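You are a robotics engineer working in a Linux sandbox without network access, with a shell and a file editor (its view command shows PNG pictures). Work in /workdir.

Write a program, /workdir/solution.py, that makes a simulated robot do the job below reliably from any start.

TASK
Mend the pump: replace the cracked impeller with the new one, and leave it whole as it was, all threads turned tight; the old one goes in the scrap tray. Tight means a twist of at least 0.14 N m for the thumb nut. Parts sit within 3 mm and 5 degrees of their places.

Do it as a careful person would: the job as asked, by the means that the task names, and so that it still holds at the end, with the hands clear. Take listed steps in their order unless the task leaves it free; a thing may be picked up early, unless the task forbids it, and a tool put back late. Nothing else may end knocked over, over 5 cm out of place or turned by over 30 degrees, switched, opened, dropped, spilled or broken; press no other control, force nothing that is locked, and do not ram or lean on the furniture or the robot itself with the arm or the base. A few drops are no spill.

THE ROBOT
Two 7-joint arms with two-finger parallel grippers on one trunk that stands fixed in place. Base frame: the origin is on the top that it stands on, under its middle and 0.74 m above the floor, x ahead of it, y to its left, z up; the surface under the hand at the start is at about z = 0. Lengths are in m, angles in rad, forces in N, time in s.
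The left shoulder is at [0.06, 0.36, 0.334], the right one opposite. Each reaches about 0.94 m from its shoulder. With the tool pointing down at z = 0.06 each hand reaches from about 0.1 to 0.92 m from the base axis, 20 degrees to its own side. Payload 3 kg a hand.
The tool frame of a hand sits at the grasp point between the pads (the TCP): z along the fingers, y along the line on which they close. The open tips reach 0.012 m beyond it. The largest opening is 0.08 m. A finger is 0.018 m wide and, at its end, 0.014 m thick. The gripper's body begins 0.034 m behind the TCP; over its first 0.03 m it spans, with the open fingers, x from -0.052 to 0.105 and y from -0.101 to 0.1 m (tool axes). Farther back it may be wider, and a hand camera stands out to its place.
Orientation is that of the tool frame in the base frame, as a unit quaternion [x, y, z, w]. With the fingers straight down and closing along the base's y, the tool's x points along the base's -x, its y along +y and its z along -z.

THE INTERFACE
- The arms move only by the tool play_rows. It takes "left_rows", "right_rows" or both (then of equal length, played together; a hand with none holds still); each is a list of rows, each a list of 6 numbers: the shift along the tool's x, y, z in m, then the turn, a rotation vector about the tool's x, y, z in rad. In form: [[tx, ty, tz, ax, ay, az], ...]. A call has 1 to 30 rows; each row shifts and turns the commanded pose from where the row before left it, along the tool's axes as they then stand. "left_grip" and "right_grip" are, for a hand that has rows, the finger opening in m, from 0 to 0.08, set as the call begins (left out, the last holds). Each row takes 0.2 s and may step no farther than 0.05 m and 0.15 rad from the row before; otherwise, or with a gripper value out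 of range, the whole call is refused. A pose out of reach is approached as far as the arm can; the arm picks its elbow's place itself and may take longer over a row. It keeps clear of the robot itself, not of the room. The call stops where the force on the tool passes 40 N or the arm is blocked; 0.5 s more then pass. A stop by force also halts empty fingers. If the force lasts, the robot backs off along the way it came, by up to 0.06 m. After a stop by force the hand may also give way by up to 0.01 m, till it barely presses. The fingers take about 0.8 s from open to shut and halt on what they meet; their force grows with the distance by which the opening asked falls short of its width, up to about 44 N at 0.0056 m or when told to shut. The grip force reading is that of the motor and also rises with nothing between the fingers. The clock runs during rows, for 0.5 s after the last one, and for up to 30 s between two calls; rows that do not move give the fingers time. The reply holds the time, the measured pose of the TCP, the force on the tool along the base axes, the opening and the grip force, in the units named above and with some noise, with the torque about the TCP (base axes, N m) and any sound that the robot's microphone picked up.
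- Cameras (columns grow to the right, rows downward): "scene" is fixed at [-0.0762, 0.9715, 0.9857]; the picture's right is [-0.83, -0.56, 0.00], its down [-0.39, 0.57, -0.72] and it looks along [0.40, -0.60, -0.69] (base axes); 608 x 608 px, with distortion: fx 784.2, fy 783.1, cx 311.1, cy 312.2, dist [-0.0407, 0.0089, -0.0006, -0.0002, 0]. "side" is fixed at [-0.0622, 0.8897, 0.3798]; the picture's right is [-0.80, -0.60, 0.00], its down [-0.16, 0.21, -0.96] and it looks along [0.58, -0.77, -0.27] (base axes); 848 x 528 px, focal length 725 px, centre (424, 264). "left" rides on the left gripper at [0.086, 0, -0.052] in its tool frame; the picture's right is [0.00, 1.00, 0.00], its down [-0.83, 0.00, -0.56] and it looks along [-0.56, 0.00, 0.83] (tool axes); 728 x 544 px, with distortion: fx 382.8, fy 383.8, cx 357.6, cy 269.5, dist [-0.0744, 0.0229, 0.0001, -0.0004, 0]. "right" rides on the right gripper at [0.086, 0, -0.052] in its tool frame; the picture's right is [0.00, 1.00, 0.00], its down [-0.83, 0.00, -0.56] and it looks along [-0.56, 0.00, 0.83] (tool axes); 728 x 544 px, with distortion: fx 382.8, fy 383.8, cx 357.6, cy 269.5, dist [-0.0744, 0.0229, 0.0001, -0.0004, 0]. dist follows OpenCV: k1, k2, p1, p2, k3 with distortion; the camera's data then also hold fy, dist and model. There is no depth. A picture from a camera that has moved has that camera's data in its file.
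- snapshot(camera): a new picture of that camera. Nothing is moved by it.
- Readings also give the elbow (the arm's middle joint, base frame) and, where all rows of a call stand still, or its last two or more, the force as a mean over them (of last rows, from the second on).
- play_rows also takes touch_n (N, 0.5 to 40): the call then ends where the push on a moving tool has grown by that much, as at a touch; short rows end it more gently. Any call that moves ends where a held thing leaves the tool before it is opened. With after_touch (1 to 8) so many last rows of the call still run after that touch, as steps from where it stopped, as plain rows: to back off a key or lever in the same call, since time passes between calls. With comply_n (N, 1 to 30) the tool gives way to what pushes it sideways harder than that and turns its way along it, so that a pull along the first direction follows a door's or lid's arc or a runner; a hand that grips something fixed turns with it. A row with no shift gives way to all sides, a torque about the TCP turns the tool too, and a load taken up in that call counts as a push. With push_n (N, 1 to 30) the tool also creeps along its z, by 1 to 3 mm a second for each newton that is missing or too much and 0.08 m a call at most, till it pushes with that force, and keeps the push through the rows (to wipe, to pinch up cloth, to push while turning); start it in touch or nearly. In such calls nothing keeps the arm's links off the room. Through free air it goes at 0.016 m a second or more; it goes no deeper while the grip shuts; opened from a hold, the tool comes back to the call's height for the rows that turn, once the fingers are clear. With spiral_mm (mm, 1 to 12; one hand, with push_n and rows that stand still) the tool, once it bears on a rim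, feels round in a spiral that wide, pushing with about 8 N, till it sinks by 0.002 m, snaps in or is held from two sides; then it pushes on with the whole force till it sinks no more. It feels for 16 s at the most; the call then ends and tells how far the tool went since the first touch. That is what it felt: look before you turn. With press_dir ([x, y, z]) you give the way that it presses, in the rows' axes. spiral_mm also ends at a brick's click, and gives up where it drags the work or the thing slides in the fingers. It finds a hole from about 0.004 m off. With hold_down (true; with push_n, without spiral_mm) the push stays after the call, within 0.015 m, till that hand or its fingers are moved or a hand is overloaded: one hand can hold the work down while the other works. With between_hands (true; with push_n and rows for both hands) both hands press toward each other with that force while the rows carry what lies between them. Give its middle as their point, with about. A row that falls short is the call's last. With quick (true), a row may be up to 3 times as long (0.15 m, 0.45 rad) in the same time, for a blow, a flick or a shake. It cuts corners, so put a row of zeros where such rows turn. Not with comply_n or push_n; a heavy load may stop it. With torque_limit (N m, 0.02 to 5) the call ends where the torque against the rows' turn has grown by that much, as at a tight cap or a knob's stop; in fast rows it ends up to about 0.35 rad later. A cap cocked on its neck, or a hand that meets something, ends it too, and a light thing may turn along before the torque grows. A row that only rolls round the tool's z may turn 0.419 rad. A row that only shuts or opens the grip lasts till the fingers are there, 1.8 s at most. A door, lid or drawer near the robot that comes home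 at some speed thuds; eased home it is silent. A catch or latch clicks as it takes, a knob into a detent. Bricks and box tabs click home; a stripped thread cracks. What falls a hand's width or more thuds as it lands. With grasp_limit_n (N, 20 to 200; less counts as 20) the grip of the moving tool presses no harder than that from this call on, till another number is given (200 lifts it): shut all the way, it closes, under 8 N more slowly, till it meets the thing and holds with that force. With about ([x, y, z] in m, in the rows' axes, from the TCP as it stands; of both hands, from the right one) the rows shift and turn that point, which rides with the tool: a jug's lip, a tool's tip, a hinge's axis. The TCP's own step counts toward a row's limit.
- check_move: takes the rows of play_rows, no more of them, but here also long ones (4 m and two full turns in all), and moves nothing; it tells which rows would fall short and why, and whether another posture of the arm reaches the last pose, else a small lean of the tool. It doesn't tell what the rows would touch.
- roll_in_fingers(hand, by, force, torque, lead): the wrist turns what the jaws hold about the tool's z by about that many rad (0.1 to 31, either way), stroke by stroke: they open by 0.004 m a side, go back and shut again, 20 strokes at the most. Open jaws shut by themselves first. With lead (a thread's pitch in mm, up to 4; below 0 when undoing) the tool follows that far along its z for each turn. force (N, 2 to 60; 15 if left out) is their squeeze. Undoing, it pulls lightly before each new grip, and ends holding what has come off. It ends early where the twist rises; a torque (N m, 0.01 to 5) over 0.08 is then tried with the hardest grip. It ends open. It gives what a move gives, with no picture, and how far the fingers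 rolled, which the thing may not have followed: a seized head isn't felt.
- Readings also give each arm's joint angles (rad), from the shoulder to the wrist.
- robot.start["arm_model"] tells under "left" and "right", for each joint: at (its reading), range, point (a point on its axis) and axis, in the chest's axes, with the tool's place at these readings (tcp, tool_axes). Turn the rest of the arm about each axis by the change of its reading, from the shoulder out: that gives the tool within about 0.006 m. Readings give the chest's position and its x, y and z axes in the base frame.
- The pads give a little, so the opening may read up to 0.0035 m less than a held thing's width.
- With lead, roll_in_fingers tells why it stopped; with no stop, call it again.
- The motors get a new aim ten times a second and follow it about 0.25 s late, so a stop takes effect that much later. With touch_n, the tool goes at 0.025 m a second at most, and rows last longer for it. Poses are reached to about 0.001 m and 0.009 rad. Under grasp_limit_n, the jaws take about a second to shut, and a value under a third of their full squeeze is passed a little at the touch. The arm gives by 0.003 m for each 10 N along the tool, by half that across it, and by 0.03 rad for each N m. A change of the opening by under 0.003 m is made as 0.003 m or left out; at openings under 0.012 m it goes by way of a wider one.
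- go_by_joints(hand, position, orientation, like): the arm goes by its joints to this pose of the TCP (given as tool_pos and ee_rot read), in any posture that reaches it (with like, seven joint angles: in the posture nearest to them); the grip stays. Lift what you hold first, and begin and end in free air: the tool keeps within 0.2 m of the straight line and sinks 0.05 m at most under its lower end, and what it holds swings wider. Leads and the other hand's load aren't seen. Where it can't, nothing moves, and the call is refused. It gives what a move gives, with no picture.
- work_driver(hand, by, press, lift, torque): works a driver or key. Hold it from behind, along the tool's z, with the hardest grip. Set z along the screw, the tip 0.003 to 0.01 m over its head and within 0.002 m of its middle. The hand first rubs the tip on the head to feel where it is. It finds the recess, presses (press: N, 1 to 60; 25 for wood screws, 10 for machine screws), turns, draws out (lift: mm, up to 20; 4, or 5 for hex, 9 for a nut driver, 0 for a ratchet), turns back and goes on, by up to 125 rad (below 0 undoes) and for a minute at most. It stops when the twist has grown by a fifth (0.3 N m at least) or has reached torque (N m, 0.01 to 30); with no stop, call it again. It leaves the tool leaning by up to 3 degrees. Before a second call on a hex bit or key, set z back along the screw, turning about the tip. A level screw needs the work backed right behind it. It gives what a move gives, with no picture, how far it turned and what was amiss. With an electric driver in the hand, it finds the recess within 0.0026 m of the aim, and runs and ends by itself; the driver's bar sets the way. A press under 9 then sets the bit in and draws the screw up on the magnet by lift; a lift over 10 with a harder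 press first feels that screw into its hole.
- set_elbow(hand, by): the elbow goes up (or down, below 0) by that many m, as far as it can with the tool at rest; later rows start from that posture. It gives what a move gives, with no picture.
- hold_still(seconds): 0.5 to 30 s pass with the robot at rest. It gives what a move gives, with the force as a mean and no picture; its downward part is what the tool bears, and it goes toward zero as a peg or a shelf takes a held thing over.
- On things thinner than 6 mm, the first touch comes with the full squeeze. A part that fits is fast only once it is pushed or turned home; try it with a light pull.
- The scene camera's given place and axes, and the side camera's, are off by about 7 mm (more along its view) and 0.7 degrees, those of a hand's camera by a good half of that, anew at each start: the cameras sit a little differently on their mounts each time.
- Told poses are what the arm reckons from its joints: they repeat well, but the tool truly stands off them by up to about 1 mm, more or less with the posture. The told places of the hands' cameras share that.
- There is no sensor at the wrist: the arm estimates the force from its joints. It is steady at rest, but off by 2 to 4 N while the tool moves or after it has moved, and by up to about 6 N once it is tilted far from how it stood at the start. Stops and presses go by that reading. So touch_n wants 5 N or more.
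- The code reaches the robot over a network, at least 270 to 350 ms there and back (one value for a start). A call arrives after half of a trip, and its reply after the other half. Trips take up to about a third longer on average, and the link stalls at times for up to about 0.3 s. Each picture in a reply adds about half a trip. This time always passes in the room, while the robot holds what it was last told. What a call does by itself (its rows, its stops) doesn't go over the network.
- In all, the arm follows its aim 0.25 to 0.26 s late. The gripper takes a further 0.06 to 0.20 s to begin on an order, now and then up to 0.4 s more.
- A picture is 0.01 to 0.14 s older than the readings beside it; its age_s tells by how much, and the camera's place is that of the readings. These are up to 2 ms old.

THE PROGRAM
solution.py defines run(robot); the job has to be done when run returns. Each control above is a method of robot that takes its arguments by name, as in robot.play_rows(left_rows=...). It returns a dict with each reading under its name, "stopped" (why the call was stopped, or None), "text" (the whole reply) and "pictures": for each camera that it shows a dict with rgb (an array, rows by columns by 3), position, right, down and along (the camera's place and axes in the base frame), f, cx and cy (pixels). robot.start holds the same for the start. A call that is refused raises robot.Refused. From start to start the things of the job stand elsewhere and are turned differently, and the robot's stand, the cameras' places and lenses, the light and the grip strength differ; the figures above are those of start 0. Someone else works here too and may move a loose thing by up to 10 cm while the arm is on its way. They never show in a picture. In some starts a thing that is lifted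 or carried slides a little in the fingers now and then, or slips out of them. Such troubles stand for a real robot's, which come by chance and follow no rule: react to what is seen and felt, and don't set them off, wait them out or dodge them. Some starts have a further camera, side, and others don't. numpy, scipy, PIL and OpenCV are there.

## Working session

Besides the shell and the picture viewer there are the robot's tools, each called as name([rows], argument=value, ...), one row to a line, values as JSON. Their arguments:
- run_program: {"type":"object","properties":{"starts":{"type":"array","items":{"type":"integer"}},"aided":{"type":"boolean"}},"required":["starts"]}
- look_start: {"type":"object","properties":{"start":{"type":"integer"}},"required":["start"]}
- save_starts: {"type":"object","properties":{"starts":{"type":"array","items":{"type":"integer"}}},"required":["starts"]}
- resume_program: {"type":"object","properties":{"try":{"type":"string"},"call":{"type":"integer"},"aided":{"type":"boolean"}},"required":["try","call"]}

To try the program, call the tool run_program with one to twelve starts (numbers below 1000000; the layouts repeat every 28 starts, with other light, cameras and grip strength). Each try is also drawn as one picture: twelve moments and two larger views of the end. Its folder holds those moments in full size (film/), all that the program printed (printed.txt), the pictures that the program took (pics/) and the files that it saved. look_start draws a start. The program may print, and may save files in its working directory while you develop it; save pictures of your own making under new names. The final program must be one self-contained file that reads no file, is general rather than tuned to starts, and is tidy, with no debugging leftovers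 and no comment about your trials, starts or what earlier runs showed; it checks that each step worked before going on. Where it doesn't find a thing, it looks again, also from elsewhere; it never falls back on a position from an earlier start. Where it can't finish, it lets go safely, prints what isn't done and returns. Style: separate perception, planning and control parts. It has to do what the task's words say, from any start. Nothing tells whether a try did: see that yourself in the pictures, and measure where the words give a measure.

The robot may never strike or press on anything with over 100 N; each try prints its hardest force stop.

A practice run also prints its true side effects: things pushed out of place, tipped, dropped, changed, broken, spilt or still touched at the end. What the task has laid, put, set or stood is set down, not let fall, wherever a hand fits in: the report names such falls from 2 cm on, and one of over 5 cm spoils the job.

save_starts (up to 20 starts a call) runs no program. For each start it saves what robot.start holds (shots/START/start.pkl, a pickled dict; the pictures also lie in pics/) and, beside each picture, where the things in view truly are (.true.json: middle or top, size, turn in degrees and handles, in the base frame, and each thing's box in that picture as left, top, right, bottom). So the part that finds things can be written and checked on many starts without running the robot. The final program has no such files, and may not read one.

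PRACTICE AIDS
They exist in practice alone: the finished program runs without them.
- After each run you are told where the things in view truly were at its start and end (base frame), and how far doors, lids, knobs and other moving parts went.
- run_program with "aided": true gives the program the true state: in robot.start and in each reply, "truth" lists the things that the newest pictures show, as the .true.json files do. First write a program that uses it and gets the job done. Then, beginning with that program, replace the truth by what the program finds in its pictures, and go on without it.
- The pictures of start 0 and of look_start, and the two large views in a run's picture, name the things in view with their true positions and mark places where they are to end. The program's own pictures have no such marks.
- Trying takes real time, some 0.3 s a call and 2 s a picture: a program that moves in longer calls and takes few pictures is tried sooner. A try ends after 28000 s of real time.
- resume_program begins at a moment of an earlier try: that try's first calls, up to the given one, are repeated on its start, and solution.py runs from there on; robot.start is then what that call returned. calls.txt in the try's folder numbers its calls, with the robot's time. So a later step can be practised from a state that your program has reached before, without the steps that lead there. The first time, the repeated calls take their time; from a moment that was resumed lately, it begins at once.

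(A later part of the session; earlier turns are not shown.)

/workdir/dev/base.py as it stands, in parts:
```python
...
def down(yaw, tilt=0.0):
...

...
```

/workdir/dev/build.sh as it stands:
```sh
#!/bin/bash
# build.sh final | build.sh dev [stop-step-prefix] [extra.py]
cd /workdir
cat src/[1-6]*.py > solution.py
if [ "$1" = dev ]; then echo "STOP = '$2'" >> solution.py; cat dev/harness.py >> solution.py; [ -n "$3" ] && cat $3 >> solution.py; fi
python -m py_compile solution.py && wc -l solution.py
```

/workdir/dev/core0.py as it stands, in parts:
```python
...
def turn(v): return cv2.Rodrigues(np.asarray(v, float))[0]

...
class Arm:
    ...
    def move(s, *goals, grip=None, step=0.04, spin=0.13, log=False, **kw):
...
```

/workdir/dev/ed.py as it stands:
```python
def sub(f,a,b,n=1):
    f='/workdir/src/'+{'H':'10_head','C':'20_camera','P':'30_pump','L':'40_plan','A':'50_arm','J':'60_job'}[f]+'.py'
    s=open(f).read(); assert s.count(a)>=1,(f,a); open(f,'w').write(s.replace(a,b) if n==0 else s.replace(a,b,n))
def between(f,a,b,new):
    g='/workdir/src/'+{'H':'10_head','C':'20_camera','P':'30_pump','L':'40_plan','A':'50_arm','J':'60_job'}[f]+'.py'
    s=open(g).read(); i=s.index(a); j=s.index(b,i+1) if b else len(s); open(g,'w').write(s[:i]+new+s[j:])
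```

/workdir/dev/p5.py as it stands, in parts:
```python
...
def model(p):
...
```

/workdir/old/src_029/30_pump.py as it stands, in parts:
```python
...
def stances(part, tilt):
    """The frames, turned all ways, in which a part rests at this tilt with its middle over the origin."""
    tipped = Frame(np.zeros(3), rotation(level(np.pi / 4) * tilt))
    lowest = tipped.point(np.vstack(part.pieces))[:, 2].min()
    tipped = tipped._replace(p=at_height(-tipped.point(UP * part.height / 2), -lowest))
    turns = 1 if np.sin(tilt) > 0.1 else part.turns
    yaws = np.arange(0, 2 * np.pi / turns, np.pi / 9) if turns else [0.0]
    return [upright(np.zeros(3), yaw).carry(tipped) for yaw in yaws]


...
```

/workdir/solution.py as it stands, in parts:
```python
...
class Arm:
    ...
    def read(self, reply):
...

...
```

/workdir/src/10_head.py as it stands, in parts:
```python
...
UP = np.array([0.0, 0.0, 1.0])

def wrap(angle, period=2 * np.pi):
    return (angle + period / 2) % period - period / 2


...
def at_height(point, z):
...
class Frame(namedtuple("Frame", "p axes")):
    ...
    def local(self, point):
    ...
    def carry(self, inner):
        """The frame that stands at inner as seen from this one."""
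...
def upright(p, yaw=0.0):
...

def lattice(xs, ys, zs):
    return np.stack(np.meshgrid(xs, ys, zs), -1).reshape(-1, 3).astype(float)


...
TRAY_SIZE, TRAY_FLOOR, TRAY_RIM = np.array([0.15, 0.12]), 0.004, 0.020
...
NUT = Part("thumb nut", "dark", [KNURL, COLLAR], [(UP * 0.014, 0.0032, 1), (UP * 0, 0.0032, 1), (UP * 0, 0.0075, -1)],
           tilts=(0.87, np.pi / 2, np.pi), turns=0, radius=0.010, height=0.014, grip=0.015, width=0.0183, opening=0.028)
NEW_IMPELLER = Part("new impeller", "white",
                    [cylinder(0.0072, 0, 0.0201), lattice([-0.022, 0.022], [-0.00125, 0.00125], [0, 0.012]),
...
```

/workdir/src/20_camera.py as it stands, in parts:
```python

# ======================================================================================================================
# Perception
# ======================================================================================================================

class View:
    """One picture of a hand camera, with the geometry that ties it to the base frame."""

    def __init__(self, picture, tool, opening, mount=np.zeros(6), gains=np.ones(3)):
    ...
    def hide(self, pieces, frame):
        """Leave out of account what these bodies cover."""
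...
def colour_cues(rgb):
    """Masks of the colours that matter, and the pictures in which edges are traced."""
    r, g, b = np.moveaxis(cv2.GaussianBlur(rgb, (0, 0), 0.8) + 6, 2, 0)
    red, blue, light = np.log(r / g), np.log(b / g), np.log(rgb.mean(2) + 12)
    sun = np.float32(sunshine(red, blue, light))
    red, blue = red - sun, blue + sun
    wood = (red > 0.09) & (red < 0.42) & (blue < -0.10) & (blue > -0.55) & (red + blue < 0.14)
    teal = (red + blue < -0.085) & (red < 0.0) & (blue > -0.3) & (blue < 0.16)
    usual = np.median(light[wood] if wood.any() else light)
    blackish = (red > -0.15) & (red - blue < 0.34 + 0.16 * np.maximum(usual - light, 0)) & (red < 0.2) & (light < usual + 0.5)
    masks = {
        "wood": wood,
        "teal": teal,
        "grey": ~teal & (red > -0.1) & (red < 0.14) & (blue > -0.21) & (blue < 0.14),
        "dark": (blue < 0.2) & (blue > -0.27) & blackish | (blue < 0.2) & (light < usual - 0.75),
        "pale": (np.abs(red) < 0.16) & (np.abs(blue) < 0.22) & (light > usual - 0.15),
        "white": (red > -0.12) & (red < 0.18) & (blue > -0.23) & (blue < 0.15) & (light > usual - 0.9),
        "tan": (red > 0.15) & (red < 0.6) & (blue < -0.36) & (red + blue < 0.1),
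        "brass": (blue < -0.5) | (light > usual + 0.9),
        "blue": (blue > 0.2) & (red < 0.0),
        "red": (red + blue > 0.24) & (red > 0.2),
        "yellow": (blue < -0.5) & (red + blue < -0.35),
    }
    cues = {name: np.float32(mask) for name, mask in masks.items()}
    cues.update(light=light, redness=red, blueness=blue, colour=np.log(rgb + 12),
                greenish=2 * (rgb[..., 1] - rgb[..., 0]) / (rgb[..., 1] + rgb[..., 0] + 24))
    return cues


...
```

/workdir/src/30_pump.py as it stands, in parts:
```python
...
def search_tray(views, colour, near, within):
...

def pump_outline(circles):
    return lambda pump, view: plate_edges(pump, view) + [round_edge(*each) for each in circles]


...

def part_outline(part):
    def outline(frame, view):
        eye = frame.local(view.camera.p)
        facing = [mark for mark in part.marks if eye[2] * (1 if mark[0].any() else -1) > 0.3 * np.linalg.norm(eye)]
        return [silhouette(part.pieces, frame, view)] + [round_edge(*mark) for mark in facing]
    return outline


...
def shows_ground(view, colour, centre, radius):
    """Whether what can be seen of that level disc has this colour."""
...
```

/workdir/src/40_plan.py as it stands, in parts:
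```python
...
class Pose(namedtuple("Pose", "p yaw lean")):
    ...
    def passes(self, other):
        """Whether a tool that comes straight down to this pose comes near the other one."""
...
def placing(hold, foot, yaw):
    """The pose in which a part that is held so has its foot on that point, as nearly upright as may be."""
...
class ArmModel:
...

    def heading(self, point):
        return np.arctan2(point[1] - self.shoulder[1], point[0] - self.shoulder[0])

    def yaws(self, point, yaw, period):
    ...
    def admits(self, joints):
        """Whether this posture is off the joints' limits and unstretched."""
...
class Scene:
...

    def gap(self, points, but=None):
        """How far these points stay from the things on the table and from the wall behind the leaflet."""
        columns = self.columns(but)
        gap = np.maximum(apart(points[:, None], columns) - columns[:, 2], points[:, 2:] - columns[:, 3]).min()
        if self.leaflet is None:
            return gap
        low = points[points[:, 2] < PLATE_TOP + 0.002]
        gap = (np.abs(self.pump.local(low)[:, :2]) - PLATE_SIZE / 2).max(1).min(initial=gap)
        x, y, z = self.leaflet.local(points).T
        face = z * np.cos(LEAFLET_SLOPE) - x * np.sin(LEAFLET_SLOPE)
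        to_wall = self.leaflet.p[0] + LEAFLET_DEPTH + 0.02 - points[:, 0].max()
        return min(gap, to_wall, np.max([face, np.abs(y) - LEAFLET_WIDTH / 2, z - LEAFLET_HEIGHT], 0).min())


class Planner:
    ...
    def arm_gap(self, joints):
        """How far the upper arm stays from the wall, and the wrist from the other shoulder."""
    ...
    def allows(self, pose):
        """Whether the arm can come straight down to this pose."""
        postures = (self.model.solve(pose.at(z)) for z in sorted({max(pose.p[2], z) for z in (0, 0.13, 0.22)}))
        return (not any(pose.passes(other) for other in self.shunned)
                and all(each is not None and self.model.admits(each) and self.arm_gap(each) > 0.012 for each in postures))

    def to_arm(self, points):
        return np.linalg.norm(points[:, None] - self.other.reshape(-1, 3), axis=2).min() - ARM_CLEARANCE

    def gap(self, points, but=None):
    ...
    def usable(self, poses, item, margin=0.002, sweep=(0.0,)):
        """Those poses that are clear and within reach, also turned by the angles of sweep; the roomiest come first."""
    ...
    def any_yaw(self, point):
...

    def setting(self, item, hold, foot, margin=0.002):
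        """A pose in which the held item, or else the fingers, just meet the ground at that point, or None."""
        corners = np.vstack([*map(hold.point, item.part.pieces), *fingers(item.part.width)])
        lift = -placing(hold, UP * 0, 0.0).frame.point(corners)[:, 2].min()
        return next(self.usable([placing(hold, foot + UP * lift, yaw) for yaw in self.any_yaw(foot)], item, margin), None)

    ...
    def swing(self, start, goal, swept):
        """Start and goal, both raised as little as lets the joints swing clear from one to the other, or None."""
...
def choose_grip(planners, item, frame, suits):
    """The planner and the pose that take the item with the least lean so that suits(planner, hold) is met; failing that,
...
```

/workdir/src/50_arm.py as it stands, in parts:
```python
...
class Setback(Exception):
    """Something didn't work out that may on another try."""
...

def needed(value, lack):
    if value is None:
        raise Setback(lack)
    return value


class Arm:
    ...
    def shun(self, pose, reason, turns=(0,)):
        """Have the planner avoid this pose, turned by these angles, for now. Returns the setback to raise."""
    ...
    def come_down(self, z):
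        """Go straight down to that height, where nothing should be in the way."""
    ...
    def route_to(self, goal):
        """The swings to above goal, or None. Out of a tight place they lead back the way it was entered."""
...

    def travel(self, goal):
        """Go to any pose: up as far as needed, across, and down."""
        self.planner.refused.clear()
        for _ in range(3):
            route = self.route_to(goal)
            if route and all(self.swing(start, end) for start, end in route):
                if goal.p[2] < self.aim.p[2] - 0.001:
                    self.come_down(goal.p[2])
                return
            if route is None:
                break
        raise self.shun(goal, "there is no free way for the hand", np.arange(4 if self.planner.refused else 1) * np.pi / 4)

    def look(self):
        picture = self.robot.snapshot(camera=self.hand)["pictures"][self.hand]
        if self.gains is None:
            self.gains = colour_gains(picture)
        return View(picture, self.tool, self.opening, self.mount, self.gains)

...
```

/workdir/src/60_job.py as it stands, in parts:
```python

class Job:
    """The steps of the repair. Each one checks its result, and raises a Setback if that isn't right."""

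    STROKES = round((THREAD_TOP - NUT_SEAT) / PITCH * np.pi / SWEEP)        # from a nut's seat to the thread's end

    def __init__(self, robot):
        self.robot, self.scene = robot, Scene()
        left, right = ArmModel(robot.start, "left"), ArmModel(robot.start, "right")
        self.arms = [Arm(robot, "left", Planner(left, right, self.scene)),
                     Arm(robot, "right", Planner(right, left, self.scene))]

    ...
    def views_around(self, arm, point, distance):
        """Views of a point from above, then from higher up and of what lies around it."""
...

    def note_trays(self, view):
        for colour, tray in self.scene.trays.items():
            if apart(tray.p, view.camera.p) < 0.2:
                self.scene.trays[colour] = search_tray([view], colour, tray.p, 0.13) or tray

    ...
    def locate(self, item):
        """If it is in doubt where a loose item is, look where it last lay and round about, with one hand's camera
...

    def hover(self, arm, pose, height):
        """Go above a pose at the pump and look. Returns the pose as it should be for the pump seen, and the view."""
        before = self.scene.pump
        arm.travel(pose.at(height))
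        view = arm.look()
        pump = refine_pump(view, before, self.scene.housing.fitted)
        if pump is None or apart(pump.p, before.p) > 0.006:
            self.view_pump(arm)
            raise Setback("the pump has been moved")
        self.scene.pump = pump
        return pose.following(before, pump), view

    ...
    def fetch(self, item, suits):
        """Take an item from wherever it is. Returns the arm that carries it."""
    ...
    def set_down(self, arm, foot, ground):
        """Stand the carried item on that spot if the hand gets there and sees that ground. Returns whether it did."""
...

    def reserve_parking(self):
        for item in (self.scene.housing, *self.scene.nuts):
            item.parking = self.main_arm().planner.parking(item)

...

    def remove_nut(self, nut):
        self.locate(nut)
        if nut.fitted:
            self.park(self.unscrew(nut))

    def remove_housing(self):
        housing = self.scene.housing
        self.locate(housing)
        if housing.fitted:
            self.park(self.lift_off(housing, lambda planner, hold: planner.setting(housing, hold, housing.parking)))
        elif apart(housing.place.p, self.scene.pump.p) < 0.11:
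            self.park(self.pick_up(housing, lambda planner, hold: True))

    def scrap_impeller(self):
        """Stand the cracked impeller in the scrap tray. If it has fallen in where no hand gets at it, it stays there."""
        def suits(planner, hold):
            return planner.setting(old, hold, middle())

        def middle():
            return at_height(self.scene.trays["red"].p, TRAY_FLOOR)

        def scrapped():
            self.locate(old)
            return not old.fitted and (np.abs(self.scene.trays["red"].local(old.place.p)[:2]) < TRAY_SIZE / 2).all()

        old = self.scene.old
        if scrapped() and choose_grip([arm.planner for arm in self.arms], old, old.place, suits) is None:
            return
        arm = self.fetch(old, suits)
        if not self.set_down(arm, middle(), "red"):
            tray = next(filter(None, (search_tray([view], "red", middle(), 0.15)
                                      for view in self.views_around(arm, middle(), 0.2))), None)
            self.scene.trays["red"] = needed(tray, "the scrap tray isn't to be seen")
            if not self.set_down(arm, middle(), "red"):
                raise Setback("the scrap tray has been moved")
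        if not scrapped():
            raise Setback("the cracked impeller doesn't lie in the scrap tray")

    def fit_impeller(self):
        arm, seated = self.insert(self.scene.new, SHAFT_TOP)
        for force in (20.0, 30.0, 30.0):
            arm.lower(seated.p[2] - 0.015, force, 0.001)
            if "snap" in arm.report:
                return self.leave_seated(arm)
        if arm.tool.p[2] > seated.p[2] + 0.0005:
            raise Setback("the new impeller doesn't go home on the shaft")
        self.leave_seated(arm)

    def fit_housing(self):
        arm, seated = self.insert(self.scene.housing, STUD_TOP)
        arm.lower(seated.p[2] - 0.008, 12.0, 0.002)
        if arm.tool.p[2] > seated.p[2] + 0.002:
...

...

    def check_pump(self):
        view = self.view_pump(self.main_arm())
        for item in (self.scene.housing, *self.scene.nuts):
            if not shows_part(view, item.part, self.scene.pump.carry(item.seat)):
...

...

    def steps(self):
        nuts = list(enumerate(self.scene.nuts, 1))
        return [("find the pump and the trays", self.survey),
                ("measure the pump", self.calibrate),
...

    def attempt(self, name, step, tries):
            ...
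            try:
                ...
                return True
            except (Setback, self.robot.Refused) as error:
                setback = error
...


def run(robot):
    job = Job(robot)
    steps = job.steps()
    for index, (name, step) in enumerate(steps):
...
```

View /tmp/a.png

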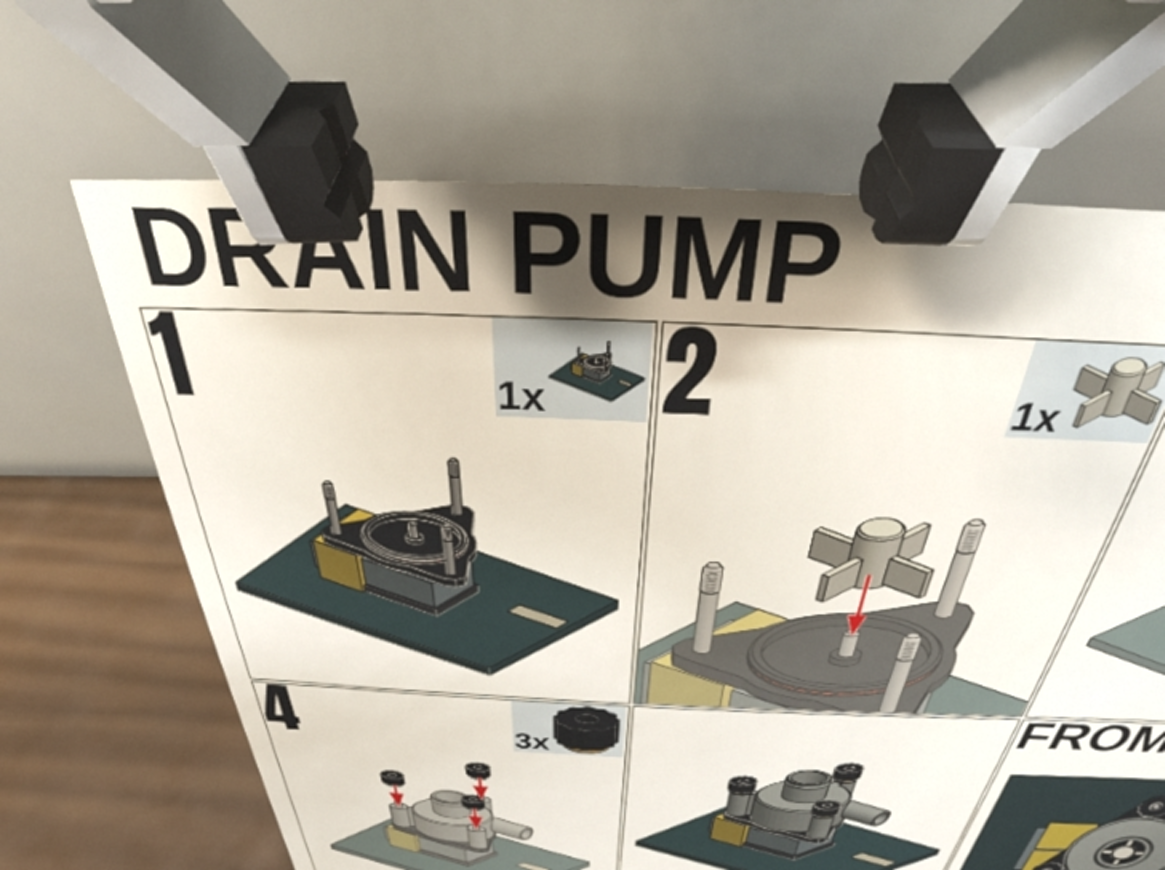

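```bash
cd /workdir && dev/build.sh final && awk 'length>120 {print FILENAME": "FNR": "length": "$0}' src/*.py | cut -c1-190; python - <<'E'
import ast,re,collections
src=open('/workdir/solution.py').read(); t=ast.parse(src)
names=collections.Counter(re.findall(r'[A-Za-z_]\w*',src))
for n in ast.walk(t):
    if isinstance(n,(ast.FunctionDef,ast.ClassDef)) and names[n.name]<2: print('unused def',n.name)
    if isinstance(n,ast.Name) and isinstance(n.ctx,ast.Store) and names[n.id]<2: print('unused',n.id)
    if isinstance(n,ast.FunctionDef):
        used={m.id for m in ast.walk(n) if isinstance(m,ast.Name) and isinstance(m.ctx,ast.Load)}
        for a in n.args.args:
            if a.arg not in used and a.arg!='self': print('unused arg',n.name,a.arg)
        for m in ast.walk(n):
            if isinstance(m,ast.Name) and isinstance(m.ctx,ast.Store) and m.id not in used and m.id!='_': print('unused local',n.name,m.id)
print([n.name for n in ast.walk(t) if isinstance(n,(ast.FunctionDef,ast.ClassDef)) and not ast.get_docstring(n)])
E
```

```text
1664 solution.py
src/10_head.py: 114: 130:                     tilts=(np.pi / 2, 2.39, np.pi), turns=4, radius=0.022, height=0.021, grip=0.0252, width=0.0127, opening=0.026)
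src/20_camera.py: 102: 126:     blackish = (red > -0.15) & (red - blue < 0.34 + 0.16 * np.maximum(usual - light, 0)) & (red < 0.2) & (light < usual + 0.5)
src/30_pump.py: 132: 123:     moves = [sign * np.eye(6)[axis] * size for axis, size in ((0, step), (1, step), (5, spin)) if size for sign in (1, -1)]
src/30_pump.py: 164: 121:     return [upright(spot, yaw).carry(tipped) for yaw in (np.arange(0, 2 * np.pi / turns, np.pi / 9) if turns else [0.0])]
src/30_pump.py: 180: 121:     """Fit a loose part's outline, as it rests on the level or, if leaning, on some edge. Unlikely stances score less."""
src/40_plan.py: 59: 121:     """The lean that sets a part upright which is held so, as seen from the tool; none if its axis points at a finger."""
src/40_plan.py: 123: 122:         return joints[3] > 0.8 and (np.abs(joints - self.limits.mean(1)) < np.ptp(self.limits, axis=1) / 2 - margin).all()
src/40_plan.py: 226: 122:                 and all(each is not None and self.model.admits(each) and self.arm_gap(each) > 0.012 for each in postures))
src/40_plan.py: 244: 123:         merits = [min(room, 0.03) - 0.004 * abs(pose.yaw - self.model.heading(pose.p)) for pose, room in zip(poses, rooms)]
src/40_plan.py: 261: 122:         return next(self.usable([placing(hold, foot + UP * lift, yaw) for yaw in self.any_yaw(foot)], item, margin), None)
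src/40_plan.py: 264: 123:         """The middle of a stroke on this nut's stud, with the fingers on either side of the inlet's direction, or None."""
src/40_plan.py: 359: 121:     """The planner and the pose that take the item with the least lean so that suits(planner, hold) is met; failing that,
src/50_arm.py: 51: 121:         """Give one order that ends at goal. Returns whether it ended early, at the touch or twist that it waited for."""
src/50_arm.py: 82: 126:             count = int(np.clip(np.linalg.norm(b.p - a.p) / step + 1, np.hypot(b.yaw - a.yaw, b.lean - a.lean) / 0.1 + 1, 28))
src/50_arm.py: 144: 123:         raise self.shun(goal, "there is no free way for the hand", np.arange(4 if self.planner.refused else 1) * np.pi / 4)
src/60_job.py: 311: 121:         """Stand the cracked impeller in the scrap tray. If it has fallen in where no hand gets at it, it stays there."""
src/60_job.py: 427: 121:         """Run a step till it works. Returns whether it did. Poses are shunned only while obstacles follow each other."""
unused def run
['wrap', 'rotation', 'rotation_vector', 'at_height', 'upright', 'lattice', 'sample', 'best_of', 'round_edge', 'ring', 'search_tray', 'pump_outline', 'part_outline', 'needed', 'run', 'yaw', 'tilt', 'point', 'local', '__init__', 'project', 'at', '__init__', 'stencil', 'arrange', 'outline', 'refit', 'frame', 'at', 'moved', 'turned', '__init__', 'heading', '__init__', 'tipped', 'opening', '__init__', '__init__', 'to_arm', 'gap', 'any_yaw', '__init__', 'read', 'rise', 'grip', 'look', '__init__', 'rest', 'note_trays', 'reserve_parking', 'remove_nut', 'remove_housing', 'fit_impeller', 'fit_housing', 'check_pump', 'clear_hands', 'steps', 'misses', 'fitting', 'suits', 'middle', 'scrapped']
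```

```bash
cd /workdir && python - <<'E'
exec(open('/workdir/dev/ed.py').read())
sub('H','''                    tilts=(np.pi / 2, 2.39, np.pi), turns=4, radius=0.022, height=0.021, grip=0.0252, width=0.0127, opening=0.026)''',
'''                    tilts=(np.pi / 2, 2.39, np.pi), turns=4, radius=0.022, height=0.021,
                    grip=0.0252, width=0.0127, opening=0.026)''')
sub('H','''           tilts=(0.87, np.pi / 2, np.pi), turns=0, radius=0.010, height=0.014, grip=0.015, width=0.0183, opening=0.028)''',
'''           tilts=(0.87, np.pi / 2, np.pi), turns=0, radius=0.010, height=0.014,
           grip=0.015, width=0.0183, opening=0.028)''')
sub('H','''def wrap(angle, period=2 * np.pi):
''','''def wrap(angle, period=2 * np.pi):
    """The angle, less whole periods, that is nearest to zero."""
''')
sub('H','''def lattice(xs, ys, zs):
''','''def lattice(xs, ys, zs):
    """All points that have these coordinates."""
''')
between('C','    blackish = ','    masks = {','''    shade = np.maximum(usual - light, 0)
    dull = (red > -0.15) & (red < 0.2) & (blue > -0.27) & (red - blue < 0.34 + 0.16 * shade) & (light < usual + 0.5)
''')
sub('C','''(blue < 0.2) & (blue > -0.27) & blackish | (blue < 0.2) & (light < usual - 0.75),''','''(dull | (shade > 0.75)) & (blue < 0.2),''')
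sub('P','''    moves = [sign * np.eye(6)[axis] * size for axis, size in ((0, step), (1, step), (5, spin)) if size for sign in (1, -1)]''',
'''    moves = [sign * move for move in np.diag([step, step, 0, 0, 0, spin]) if move.any() for sign in (1, -1)]''')
sub('P','''    return [upright(spot, yaw).carry(tipped) for yaw in (np.arange(0, 2 * np.pi / turns, np.pi / 9) if turns else [0.0])]''',
'''    yaws = np.arange(0, 2 * np.pi / turns, np.pi / 9) if turns else [0.0]
    return [upright(spot, yaw).carry(tipped) for yaw in yaws]''')
sub('P','''"""Fit a loose part's outline, as it rests on the level or, if leaning, on some edge. Unlikely stances score less."""''',
'''"""Fit a loose part's outline, as it rests on the level or, if leaning, on an edge. Unlikely stances score less."""''')
sub('P','''def pump_outline(circles):
''','''def pump_outline(circles):
    """The outline, for a frame and a view, of the plate and these circles above it."""
''')
sub('P','''def part_outline(part):
''','''def part_outline(part):
    """The outline, for a frame and a view, of a part and those of its marks that face the camera."""
''')
sub('L','''"""The lean that sets a part upright which is held so, as seen from the tool; none if its axis points at a finger."""''',
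'''"""The lean that sets upright a part that is held so; none if its axis points at a finger."""''')
sub('L','''        return joints[3] > 0.8 and (np.abs(joints - self.limits.mean(1)) < np.ptp(self.limits, axis=1) / 2 - margin).all()''',
'''        return joints[3] > 0.8 and ((joints > self.limits[:, 0] + margin) & (joints < self.limits[:, 1] - margin)).all()''')
sub('L','''        return (not any(pose.passes(other) for other in self.shunned)
                and all(each is not None and self.model.admits(each) and self.arm_gap(each) > 0.012 for each in postures))''',
'''        return not any(pose.passes(other) for other in self.shunned) and all(
            joints is not None and self.model.admits(joints) and self.arm_gap(joints) > 0.012 for joints in postures)''')
sub('L','''        merits = [min(room, 0.03) - 0.004 * abs(pose.yaw - self.model.heading(pose.p)) for pose, room in zip(poses, rooms)]
''','''        twists = [pose.yaw - self.model.heading(pose.p) for pose in poses]
        merits = np.minimum(rooms, 0.03) - 0.004 * np.abs(twists)
''')
sub('L','''        return next(self.usable([placing(hold, foot + UP * lift, yaw) for yaw in self.any_yaw(foot)], item, margin), None)''',
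'''        return next(self.usable([placing(hold, foot + UP * lift, yaw) for yaw in self.any_yaw(foot)], item), None)''')
sub('L','def setting(self, item, hold, foot, margin=0.002):','def setting(self, item, hold, foot):')
sub('L','''"""The middle of a stroke on this nut's stud, with the fingers on either side of the inlet's direction, or None."""''',
'''"""The middle of a stroke on this nut's stud, where both fingers are as far from the inlet, or None."""''')
sub('L','''    """The planner and the pose that take the item with the least lean so that suits(planner, hold) is met; failing that,
    those that let it be stood on the table most nearly upright; else None."""''','''    """The planner and the pose that take the item with the least lean so that suits(planner, hold) is met; failing
    that, those that let it be stood on the table most nearly upright; else None."""''')
sub('L','''    def to_arm(self, points):
''','''    def to_arm(self, points):
        """How far these points stay from the resting arm."""
''')
sub('L','''    def gap(self, points, but=None):
        return min(''','''    def gap(self, points, but=None):
        """How far these points stay from everything but one item."""
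        return min(''')
sub('L','''    def heading(self, point):
''','''    def heading(self, point):
        """The bearing of a point from the shoulder."""
''')
sub('A','''"""Give one order that ends at goal. Returns whether it ended early, at the touch or twist that it waited for."""''',
'''"""Give one order that ends at goal. Returns whether it ended early, at a touch or twist that it waited for."""''')
sub('A','''            count = int(np.clip(np.linalg.norm(b.p - a.p) / step + 1, np.hypot(b.yaw - a.yaw, b.lean - a.lean) / 0.1 + 1, 28))
''','''            shift, turn = np.linalg.norm(b.p - a.p), np.hypot(b.yaw - a.yaw, b.lean - a.lean)
            count = min(int(max(shift / step, turn / 0.1)) + 1, 28)
''')
between('A','    def travel(self, goal):','    def look(self):','''    def travel(self, goal):
        """Go to any pose: up as far as needed, across, and down. Where a swing is refused, go another way."""
        refused = self.planner.refused = []
        route = self.route_to(goal)
        while route and not all(self.swing(start, end) for start, end in route):
            route = self.route_to(goal) if len(refused) < 3 else None
        if route is None:
            raise self.shun(goal, "there is no free way for the hand", np.arange(4) * np.pi / 4 if refused else (0,))
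        if goal.p[2] < self.aim.p[2] - 0.001:
            self.come_down(goal.p[2])

''')
sub('A','''    def look(self):
''','''    def look(self):
        """A view from the hand's camera."""
''')
sub('A','''def needed(value, lack):
''','''def needed(value, lack):
    """The value, unless it is None."""
''')
sub('J','''

class Job:''','''

# ======================================================================================================================
# The job
# ======================================================================================================================

class Job:''')
between('J','    def scrap_impeller(self):','    def fit_impeller(self):','''    def find_scrap_tray(self, arm):
        """Look for the scrap tray where it last stood and round about."""
        near = self.scene.trays["red"].p
        trays = (search_tray([view], "red", near, 0.15) for view in self.views_around(arm, near, 0.2))
        self.scene.trays["red"] = needed(next(filter(None, trays), None), "the scrap tray isn't to be seen")

    def scrap_impeller(self):
        """Stand the cracked impeller in the scrap tray. If it has fallen in where no hand gets at it, it stays."""
        def suits(planner, hold):
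            return planner.setting(old, hold, middle())

        def middle():
            return at_height(self.scene.trays["red"].p, TRAY_FLOOR)

        def scrapped():
            self.locate(old)
            return not old.fitted and (np.abs(self.scene.trays["red"].local(old.place.p)[:2]) < TRAY_SIZE / 2).all()

        old = self.scene.old
        if scrapped() and choose_grip([arm.planner for arm in self.arms], old, old.place, suits) is None:
            return
        arm = self.fetch(old, suits)
        if not self.set_down(arm, middle(), "red"):
            self.find_scrap_tray(arm)
            if not self.set_down(arm, middle(), "red"):
                raise Setback("the scrap tray has been moved")
        if not self.sees_ground(arm, old.part, old.place, "red", old.place.p):
            self.find_scrap_tray(arm)
        if not scrapped():
            raise Setback("the cracked impeller doesn't lie in the scrap tray")

''')
sub('J','''        view = arm.look()
        view.hide(item.part.pieces, arm.tool.carry(arm.hold))
        if not shows_ground(view, ground, foot, item.part.radius + 0.01):
''','''        if not self.sees_ground(arm, item.part, arm.tool.carry(arm.hold), ground, foot):
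''')
sub('J','''    def hover(self, arm, pose, height):''','''    def sees_ground(self, arm, part, frame, colour, spot):
        """Look past a part at that frame whether the ground that it needs round a spot has this colour."""
        view = arm.look()
        view.hide(part.pieces, frame)
        return shows_ground(view, colour, spot, part.radius + 0.01)

    def hover(self, arm, pose, height):''')
sub('J','''"""Run a step till it works. Returns whether it did. Poses are shunned only while obstacles follow each other."""''',
'''"""Run a step till it works. Returns whether it did. Poses stay shunned while obstacles follow each other."""''')
sub('J','except (Setback, self.robot.Refused) as error:','except (Setback, self.robot.Refused, ValueError) as error:')
sub('J','''    def note_trays(self, view):
''','''    def note_trays(self, view):
        """Note anew where the trays stand that this view shows."""
''')
sub('J','''    def reserve_parking(self):
''','''    def reserve_parking(self):
        """Keep a spot on the table for each part that comes off, the largest first."""
''')
sub('J','''    def remove_nut(self, nut):
''','''    def remove_nut(self, nut):
        """Unscrew a nut and stand it on the table."""
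''')
sub('J','''    def remove_housing(self):
''','''    def remove_housing(self):
        """Lift the housing off its studs and stand it on the table, clear of the pump."""
''')
sub('J','''    def fit_impeller(self):
''','''    def fit_impeller(self):
        """Push the new impeller down its shaft till it snaps home."""
''')
sub('J','''    def fit_housing(self):
''','''    def fit_housing(self):
        """Lower the housing over its studs till it sits on the seal."""
''')
sub('J','''    def check_pump(self):
''','''    def check_pump(self):
        """See that the housing and the nuts are in their places."""
''')
sub('J','''    def steps(self):
''','''    def steps(self):
        """The steps in their order, with their names."""
''')
sub('J','''def run(robot):
''','''def run(robot):
    """Do the steps in turn. If one can't be done, put everything down and tell what is left."""
''')
E
dev/build.sh final && awk 'length>120 {print FILENAME": "FNR": "length": "$0}' src/*.py | cut -c1-190; sed -n '/^def sunshine/,/^TONES/p' src/20_camera.py; cat /tmp/dt.log; python dev/dt2.py /tmp/d_tip.pkl 2 | cut -c1-210
```

```text
1700 solution.py
def sunshine(red, blue, light):
    """How much warmer than usual each pixel is lit, going by wood that is as bright: sun is brighter and warmer than
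    shade. No pixel is taken to be cooler than grey for that."""
    warmth = (red - blue) / 2
    wood = (np.abs(red + blue - TABLE_HUE.sum()) < 0.1) & (warmth > 0.1)
    if wood.mean() < 0.1:
        return 0.0
    samples = np.stack([light[wood], warmth[wood]], 1)[::16]
    levels, warmths = np.transpose([np.median(each, 0) for each in np.array_split(samples[samples[:, 0].argsort()], 6)])
    excess = np.maximum.accumulate(warmths) - np.ptp(TABLE_HUE) / 2
    excess -= np.clip(excess, -0.03, 0.015)
    return np.minimum(np.interp(light, levels, excess), np.maximum(warmth - 0.04, 0))


def colour_cues(rgb):
    """Masks of the colours that matter, and the pictures in which edges are traced."""
    r, g, b = np.moveaxis(cv2.GaussianBlur(rgb, (0, 0), 0.8) + 6, 2, 0)
    red, blue, light = np.log(r / g), np.log(b / g), np.log(rgb.mean(2) + 12)
    sun = np.float32(sunshine(red, blue, light))
    red, blue = red - sun, blue + sun
    wood = (red > 0.09) & (red < 0.42) & (blue < -0.10) & (blue > -0.55) & (red + blue < 0.14)
    teal = (red + blue < -0.085) & (red < 0.0) & (blue > -0.3) & (blue < 0.16)
    usual = np.median(light[wood] if wood.any() else light)
    shade = np.maximum(usual - light, 0)
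    dull = (red > -0.15) & (red < 0.2) & (blue > -0.27) & (red - blue < 0.34 + 0.16 * shade) & (light < usual + 0.5)
    masks = {
        "wood": wood,
        "teal": teal,
        "grey": ~teal & (red > -0.1) & (red < 0.14) & (blue > -0.21) & (blue < 0.14),
        "dark": (dull | (shade > 0.75)) & (blue < 0.2),
        "pale": (np.abs(red) < 0.16) & (np.abs(blue) < 0.22) & (light > usual - 0.15),
        "white": (red > -0.12) & (red < 0.18) & (blue > -0.23) & (blue < 0.15) & (light > usual - 0.9),
        "tan": (red > 0.15) & (red < 0.6) & (blue < -0.36) & (red + blue < 0.1),
        "brass": (blue < -0.5) | (light > usual + 0.9),
        "blue": (blue > 0.2) & (red < 0.0),
        "red": (red + blue > 0.24) & (red > 0.2),
        "yellow": (blue < -0.5) & (red + blue < -0.35),
    }
    cues = {name: np.float32(mask) for name, mask in masks.items()}
    cues.update(light=light, redness=red, blueness=blue, colour=np.log(rgb + 12),
                greenish=2 * (rgb[..., 1] - rgb[..., 0]) / (rgb[..., 1] + rgb[..., 0] + 24))
    return cues


TONES = 16 ** 3
418 364 140Traceback (most recent call last):
  File "/workdir/dev/dt2.py", line 3, in <module>
    R=[r for f in sys.argv[1].split(',') for r in pickle.load(open(f,'rb'))]; V=len(sys.argv)>2
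                                                              ~~~~^^^^^^^^
FileNotFoundError: [Errno 2] No such file or directory: '/tmp/d_tip.pkl'
```

```bash
cd /workdir && grep -H -E "slipped|shifted|slid|moved|meet" runs/0[12]*/printed.txt runs/03[27]*/printed.txt | sed 's/runs.//; s/.printed.txt//' | uniq -c | cut -c1-130; ls -d runs/0[12]* runs/03[27]* | wc -l
```

```text
      1 010_start17:l move [ 0.2211 -0.1625  0.2285] yaw -1.24 e [0. 0. 0.] F [ 1.7  1.5 -1.3] M [-0.08  0.13  0.13] op 0.08 0.0 t
      8 020_start17:put the cracked impeller in the scrap tray: a move was refused: it found no way there; nothing moved
      3 020_start17:let go: a move was refused: it found no way there; nothing moved
      1 022_start0:fit the new impeller: the new impeller has been moved
      2 022_start10:screw on thumb nut 1: the thumb nut has been moved
      1 022_start17:take off the housing: the housing slipped out of the fingers
      1 022_start19:take off thumb nut 2: the thumb nut slipped out of the fingers
      1 022_start24:put the cracked impeller in the scrap tray: a move was refused: it found no way there; nothing moved
      1 022_start24:screw on thumb nut 3: the thumb nut has been moved
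      1 022_start26:fit the new impeller: the new impeller has been moved
      8 022_start26:screw on thumb nut 2: a move was refused: it found no way there; nothing moved
      1 022_start3:screw on thumb nut 3: the thumb nut has been moved
      1 022_start5:fit the new impeller: the new impeller has been moved
      7 022_start5:fit the new impeller: a move was refused: it found no way there; nothing moved
      1 022_start7:fit the new impeller: the new impeller has been moved
      2 023_start11:fit the new impeller: a move was refused: it found no way there; nothing moved
      1 023_start12:fit the new impeller: a move was refused: it found no way there; nothing moved
      1 023_start13:fit the new impeller: the new impeller has been moved
      8 023_start14:fit the new impeller: a move was refused: it found no way there; nothing moved
      8 023_start2:fit the new impeller: a move was refused: it found no way there; nothing moved
      3 023_start26:fit the new impeller: a move was refused: it found no way there; nothing moved
      8 023_start26:put the housing back: the housing has been moved
      8 023_start4:fit the new impeller: a move was refused: it found no way there; nothing moved
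      1 023_start5:fit the new impeller: the new impeller has been moved
      1 023_start6:fit the new impeller: the new impeller has been moved
      1 024_start3:right hand would fall short: row 1 (row 1: the arm would meet the other arm; short by 0.072 m and 0.052 rad; no
      1 024_start3:right hand would fall short: row 1 (row 1: the arm would meet the other arm; short by 0.022 m and 0.035 rad; no
      1 025_start29:screw on thumb nut 3: the thumb nut has shifted in the fingers
      1 025_start30:screw on thumb nut 1: a move was refused: it found no way there; nothing moved
      1 025_start32:fit the new impeller: the new impeller has shifted in the fingers
      1 025_start32:fit the new impeller: the new impeller slipped out of the fingers
      1 025_start37:take off thumb nut 1: the thumb nut slipped out of the fingers
      1 025_start42:take off thumb nut 2: the thumb nut slipped out of the fingers
      1 025_start43:fit the new impeller: a move was refused: it found no way there; nothing moved
      1 025_start44:screw on thumb nut 1: the thumb nut has been moved
      1 025_start46:take off the housing: the housing slipped out of the fingers
      1 025_start46:screw on thumb nut 3: the thumb nut slipped out of the fingers
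      1 025_start49:fit the new impeller: the new impeller has been moved
      1 025_start50:screw on thumb nut 2: the thumb nut has been moved
      1 025_start54:fit the new impeller: a move was refused: it found no way there; nothing moved
      1 026_start28:screw on thumb nut 1: a move was refused: it found no way there; nothing moved
      1 026_start35:take off thumb nut 2: the thumb nut slipped out of the fingers
      1 026_start35:put the housing back: the housing has been moved
      7 026_start35:screw on thumb nut 2: the thumb nut has been moved
      1 026_start35:screw on thumb nut 2: the thumb nut slipped out of the fingers
      1 026_start40:screw on thumb nut 1: a move was refused: it found no way there; nothing moved
      1 026_start51:put the housing back: the housing slipped out of the fingers
      1 026_start51:put the housing back: the housing has been moved
      1 026_start51:put the housing back: a move was refused: it found no way there; nothing moved
      7 026_start51:put the housing back: the housing has been moved
      1 026_start55:put the housing back: the housing has been moved
      1 026_start58:screw on thumb nut 1: a move was refused: it found no way there; nothing moved
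      1 026_start70:take off thumb nut 2: the thumb nut slipped out of the fingers
      1 026_start70:take off thumb nut 3: the thumb nut slipped out of the fingers
      9 026_start70:screw on thumb nut 3: the thumb nut has been moved
      1 027_start31:    return self.slide(self.aim.at(z), step=step, touch_n=force)
      1 027_start31:  File "solution.py", line 1026, in slide
      1 032_start102:take off thumb nut 1: the thumb nut slipped out of the fingers
     10 032_start103:put the housing back: the housing has been moved
      1 037_start223:screw on thumb nut 1: the fingers didn't meet the thumb nut
      1 037_start224:fit the new impeller: the new impeller has been moved
      1 037_start224:screw on thumb nut 1: a move was refused: it found no way there; nothing moved
86
```

```bash
cd /workdir; pgrep -af python; ls -la /tmp/d_tip.pkl; ls; wc -l solution.py src/*.py
```

```text
__pycache__
dev
old
pics
runs
shots
solution.py
src
start0
tab.py
  1700 solution.py
   133 src/10_head.py
   282 src/20_camera.py
   234 src/30_pump.py
   375 src/40_plan.py
   199 src/50_arm.py
   477 src/60_job.py
  3400 total
```

```bash
cd /workdir; pkill -f dev/dt.py; sleep 1; dev/build.sh final; cmp solution.py <(cat src/*.py) && echo same; time python dev/f1.py "[0]" 2 5 14 17 2>&1 | tail -40
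```

```text
1700 solution.py
same
 2/0 via2 hR cR nL0.45 nL via2 hR 47s
 5/0 via2 hL cL nR hR via2 via2 26s
14/0 hR cR nL0.45 via2 nR hR via2 via2 via2 via2 62s
17/0 via2 hL cL nR via2 nL hL via2 25s
real	1m28.512s
user	2m23.895s
sys	0m13.816s
```

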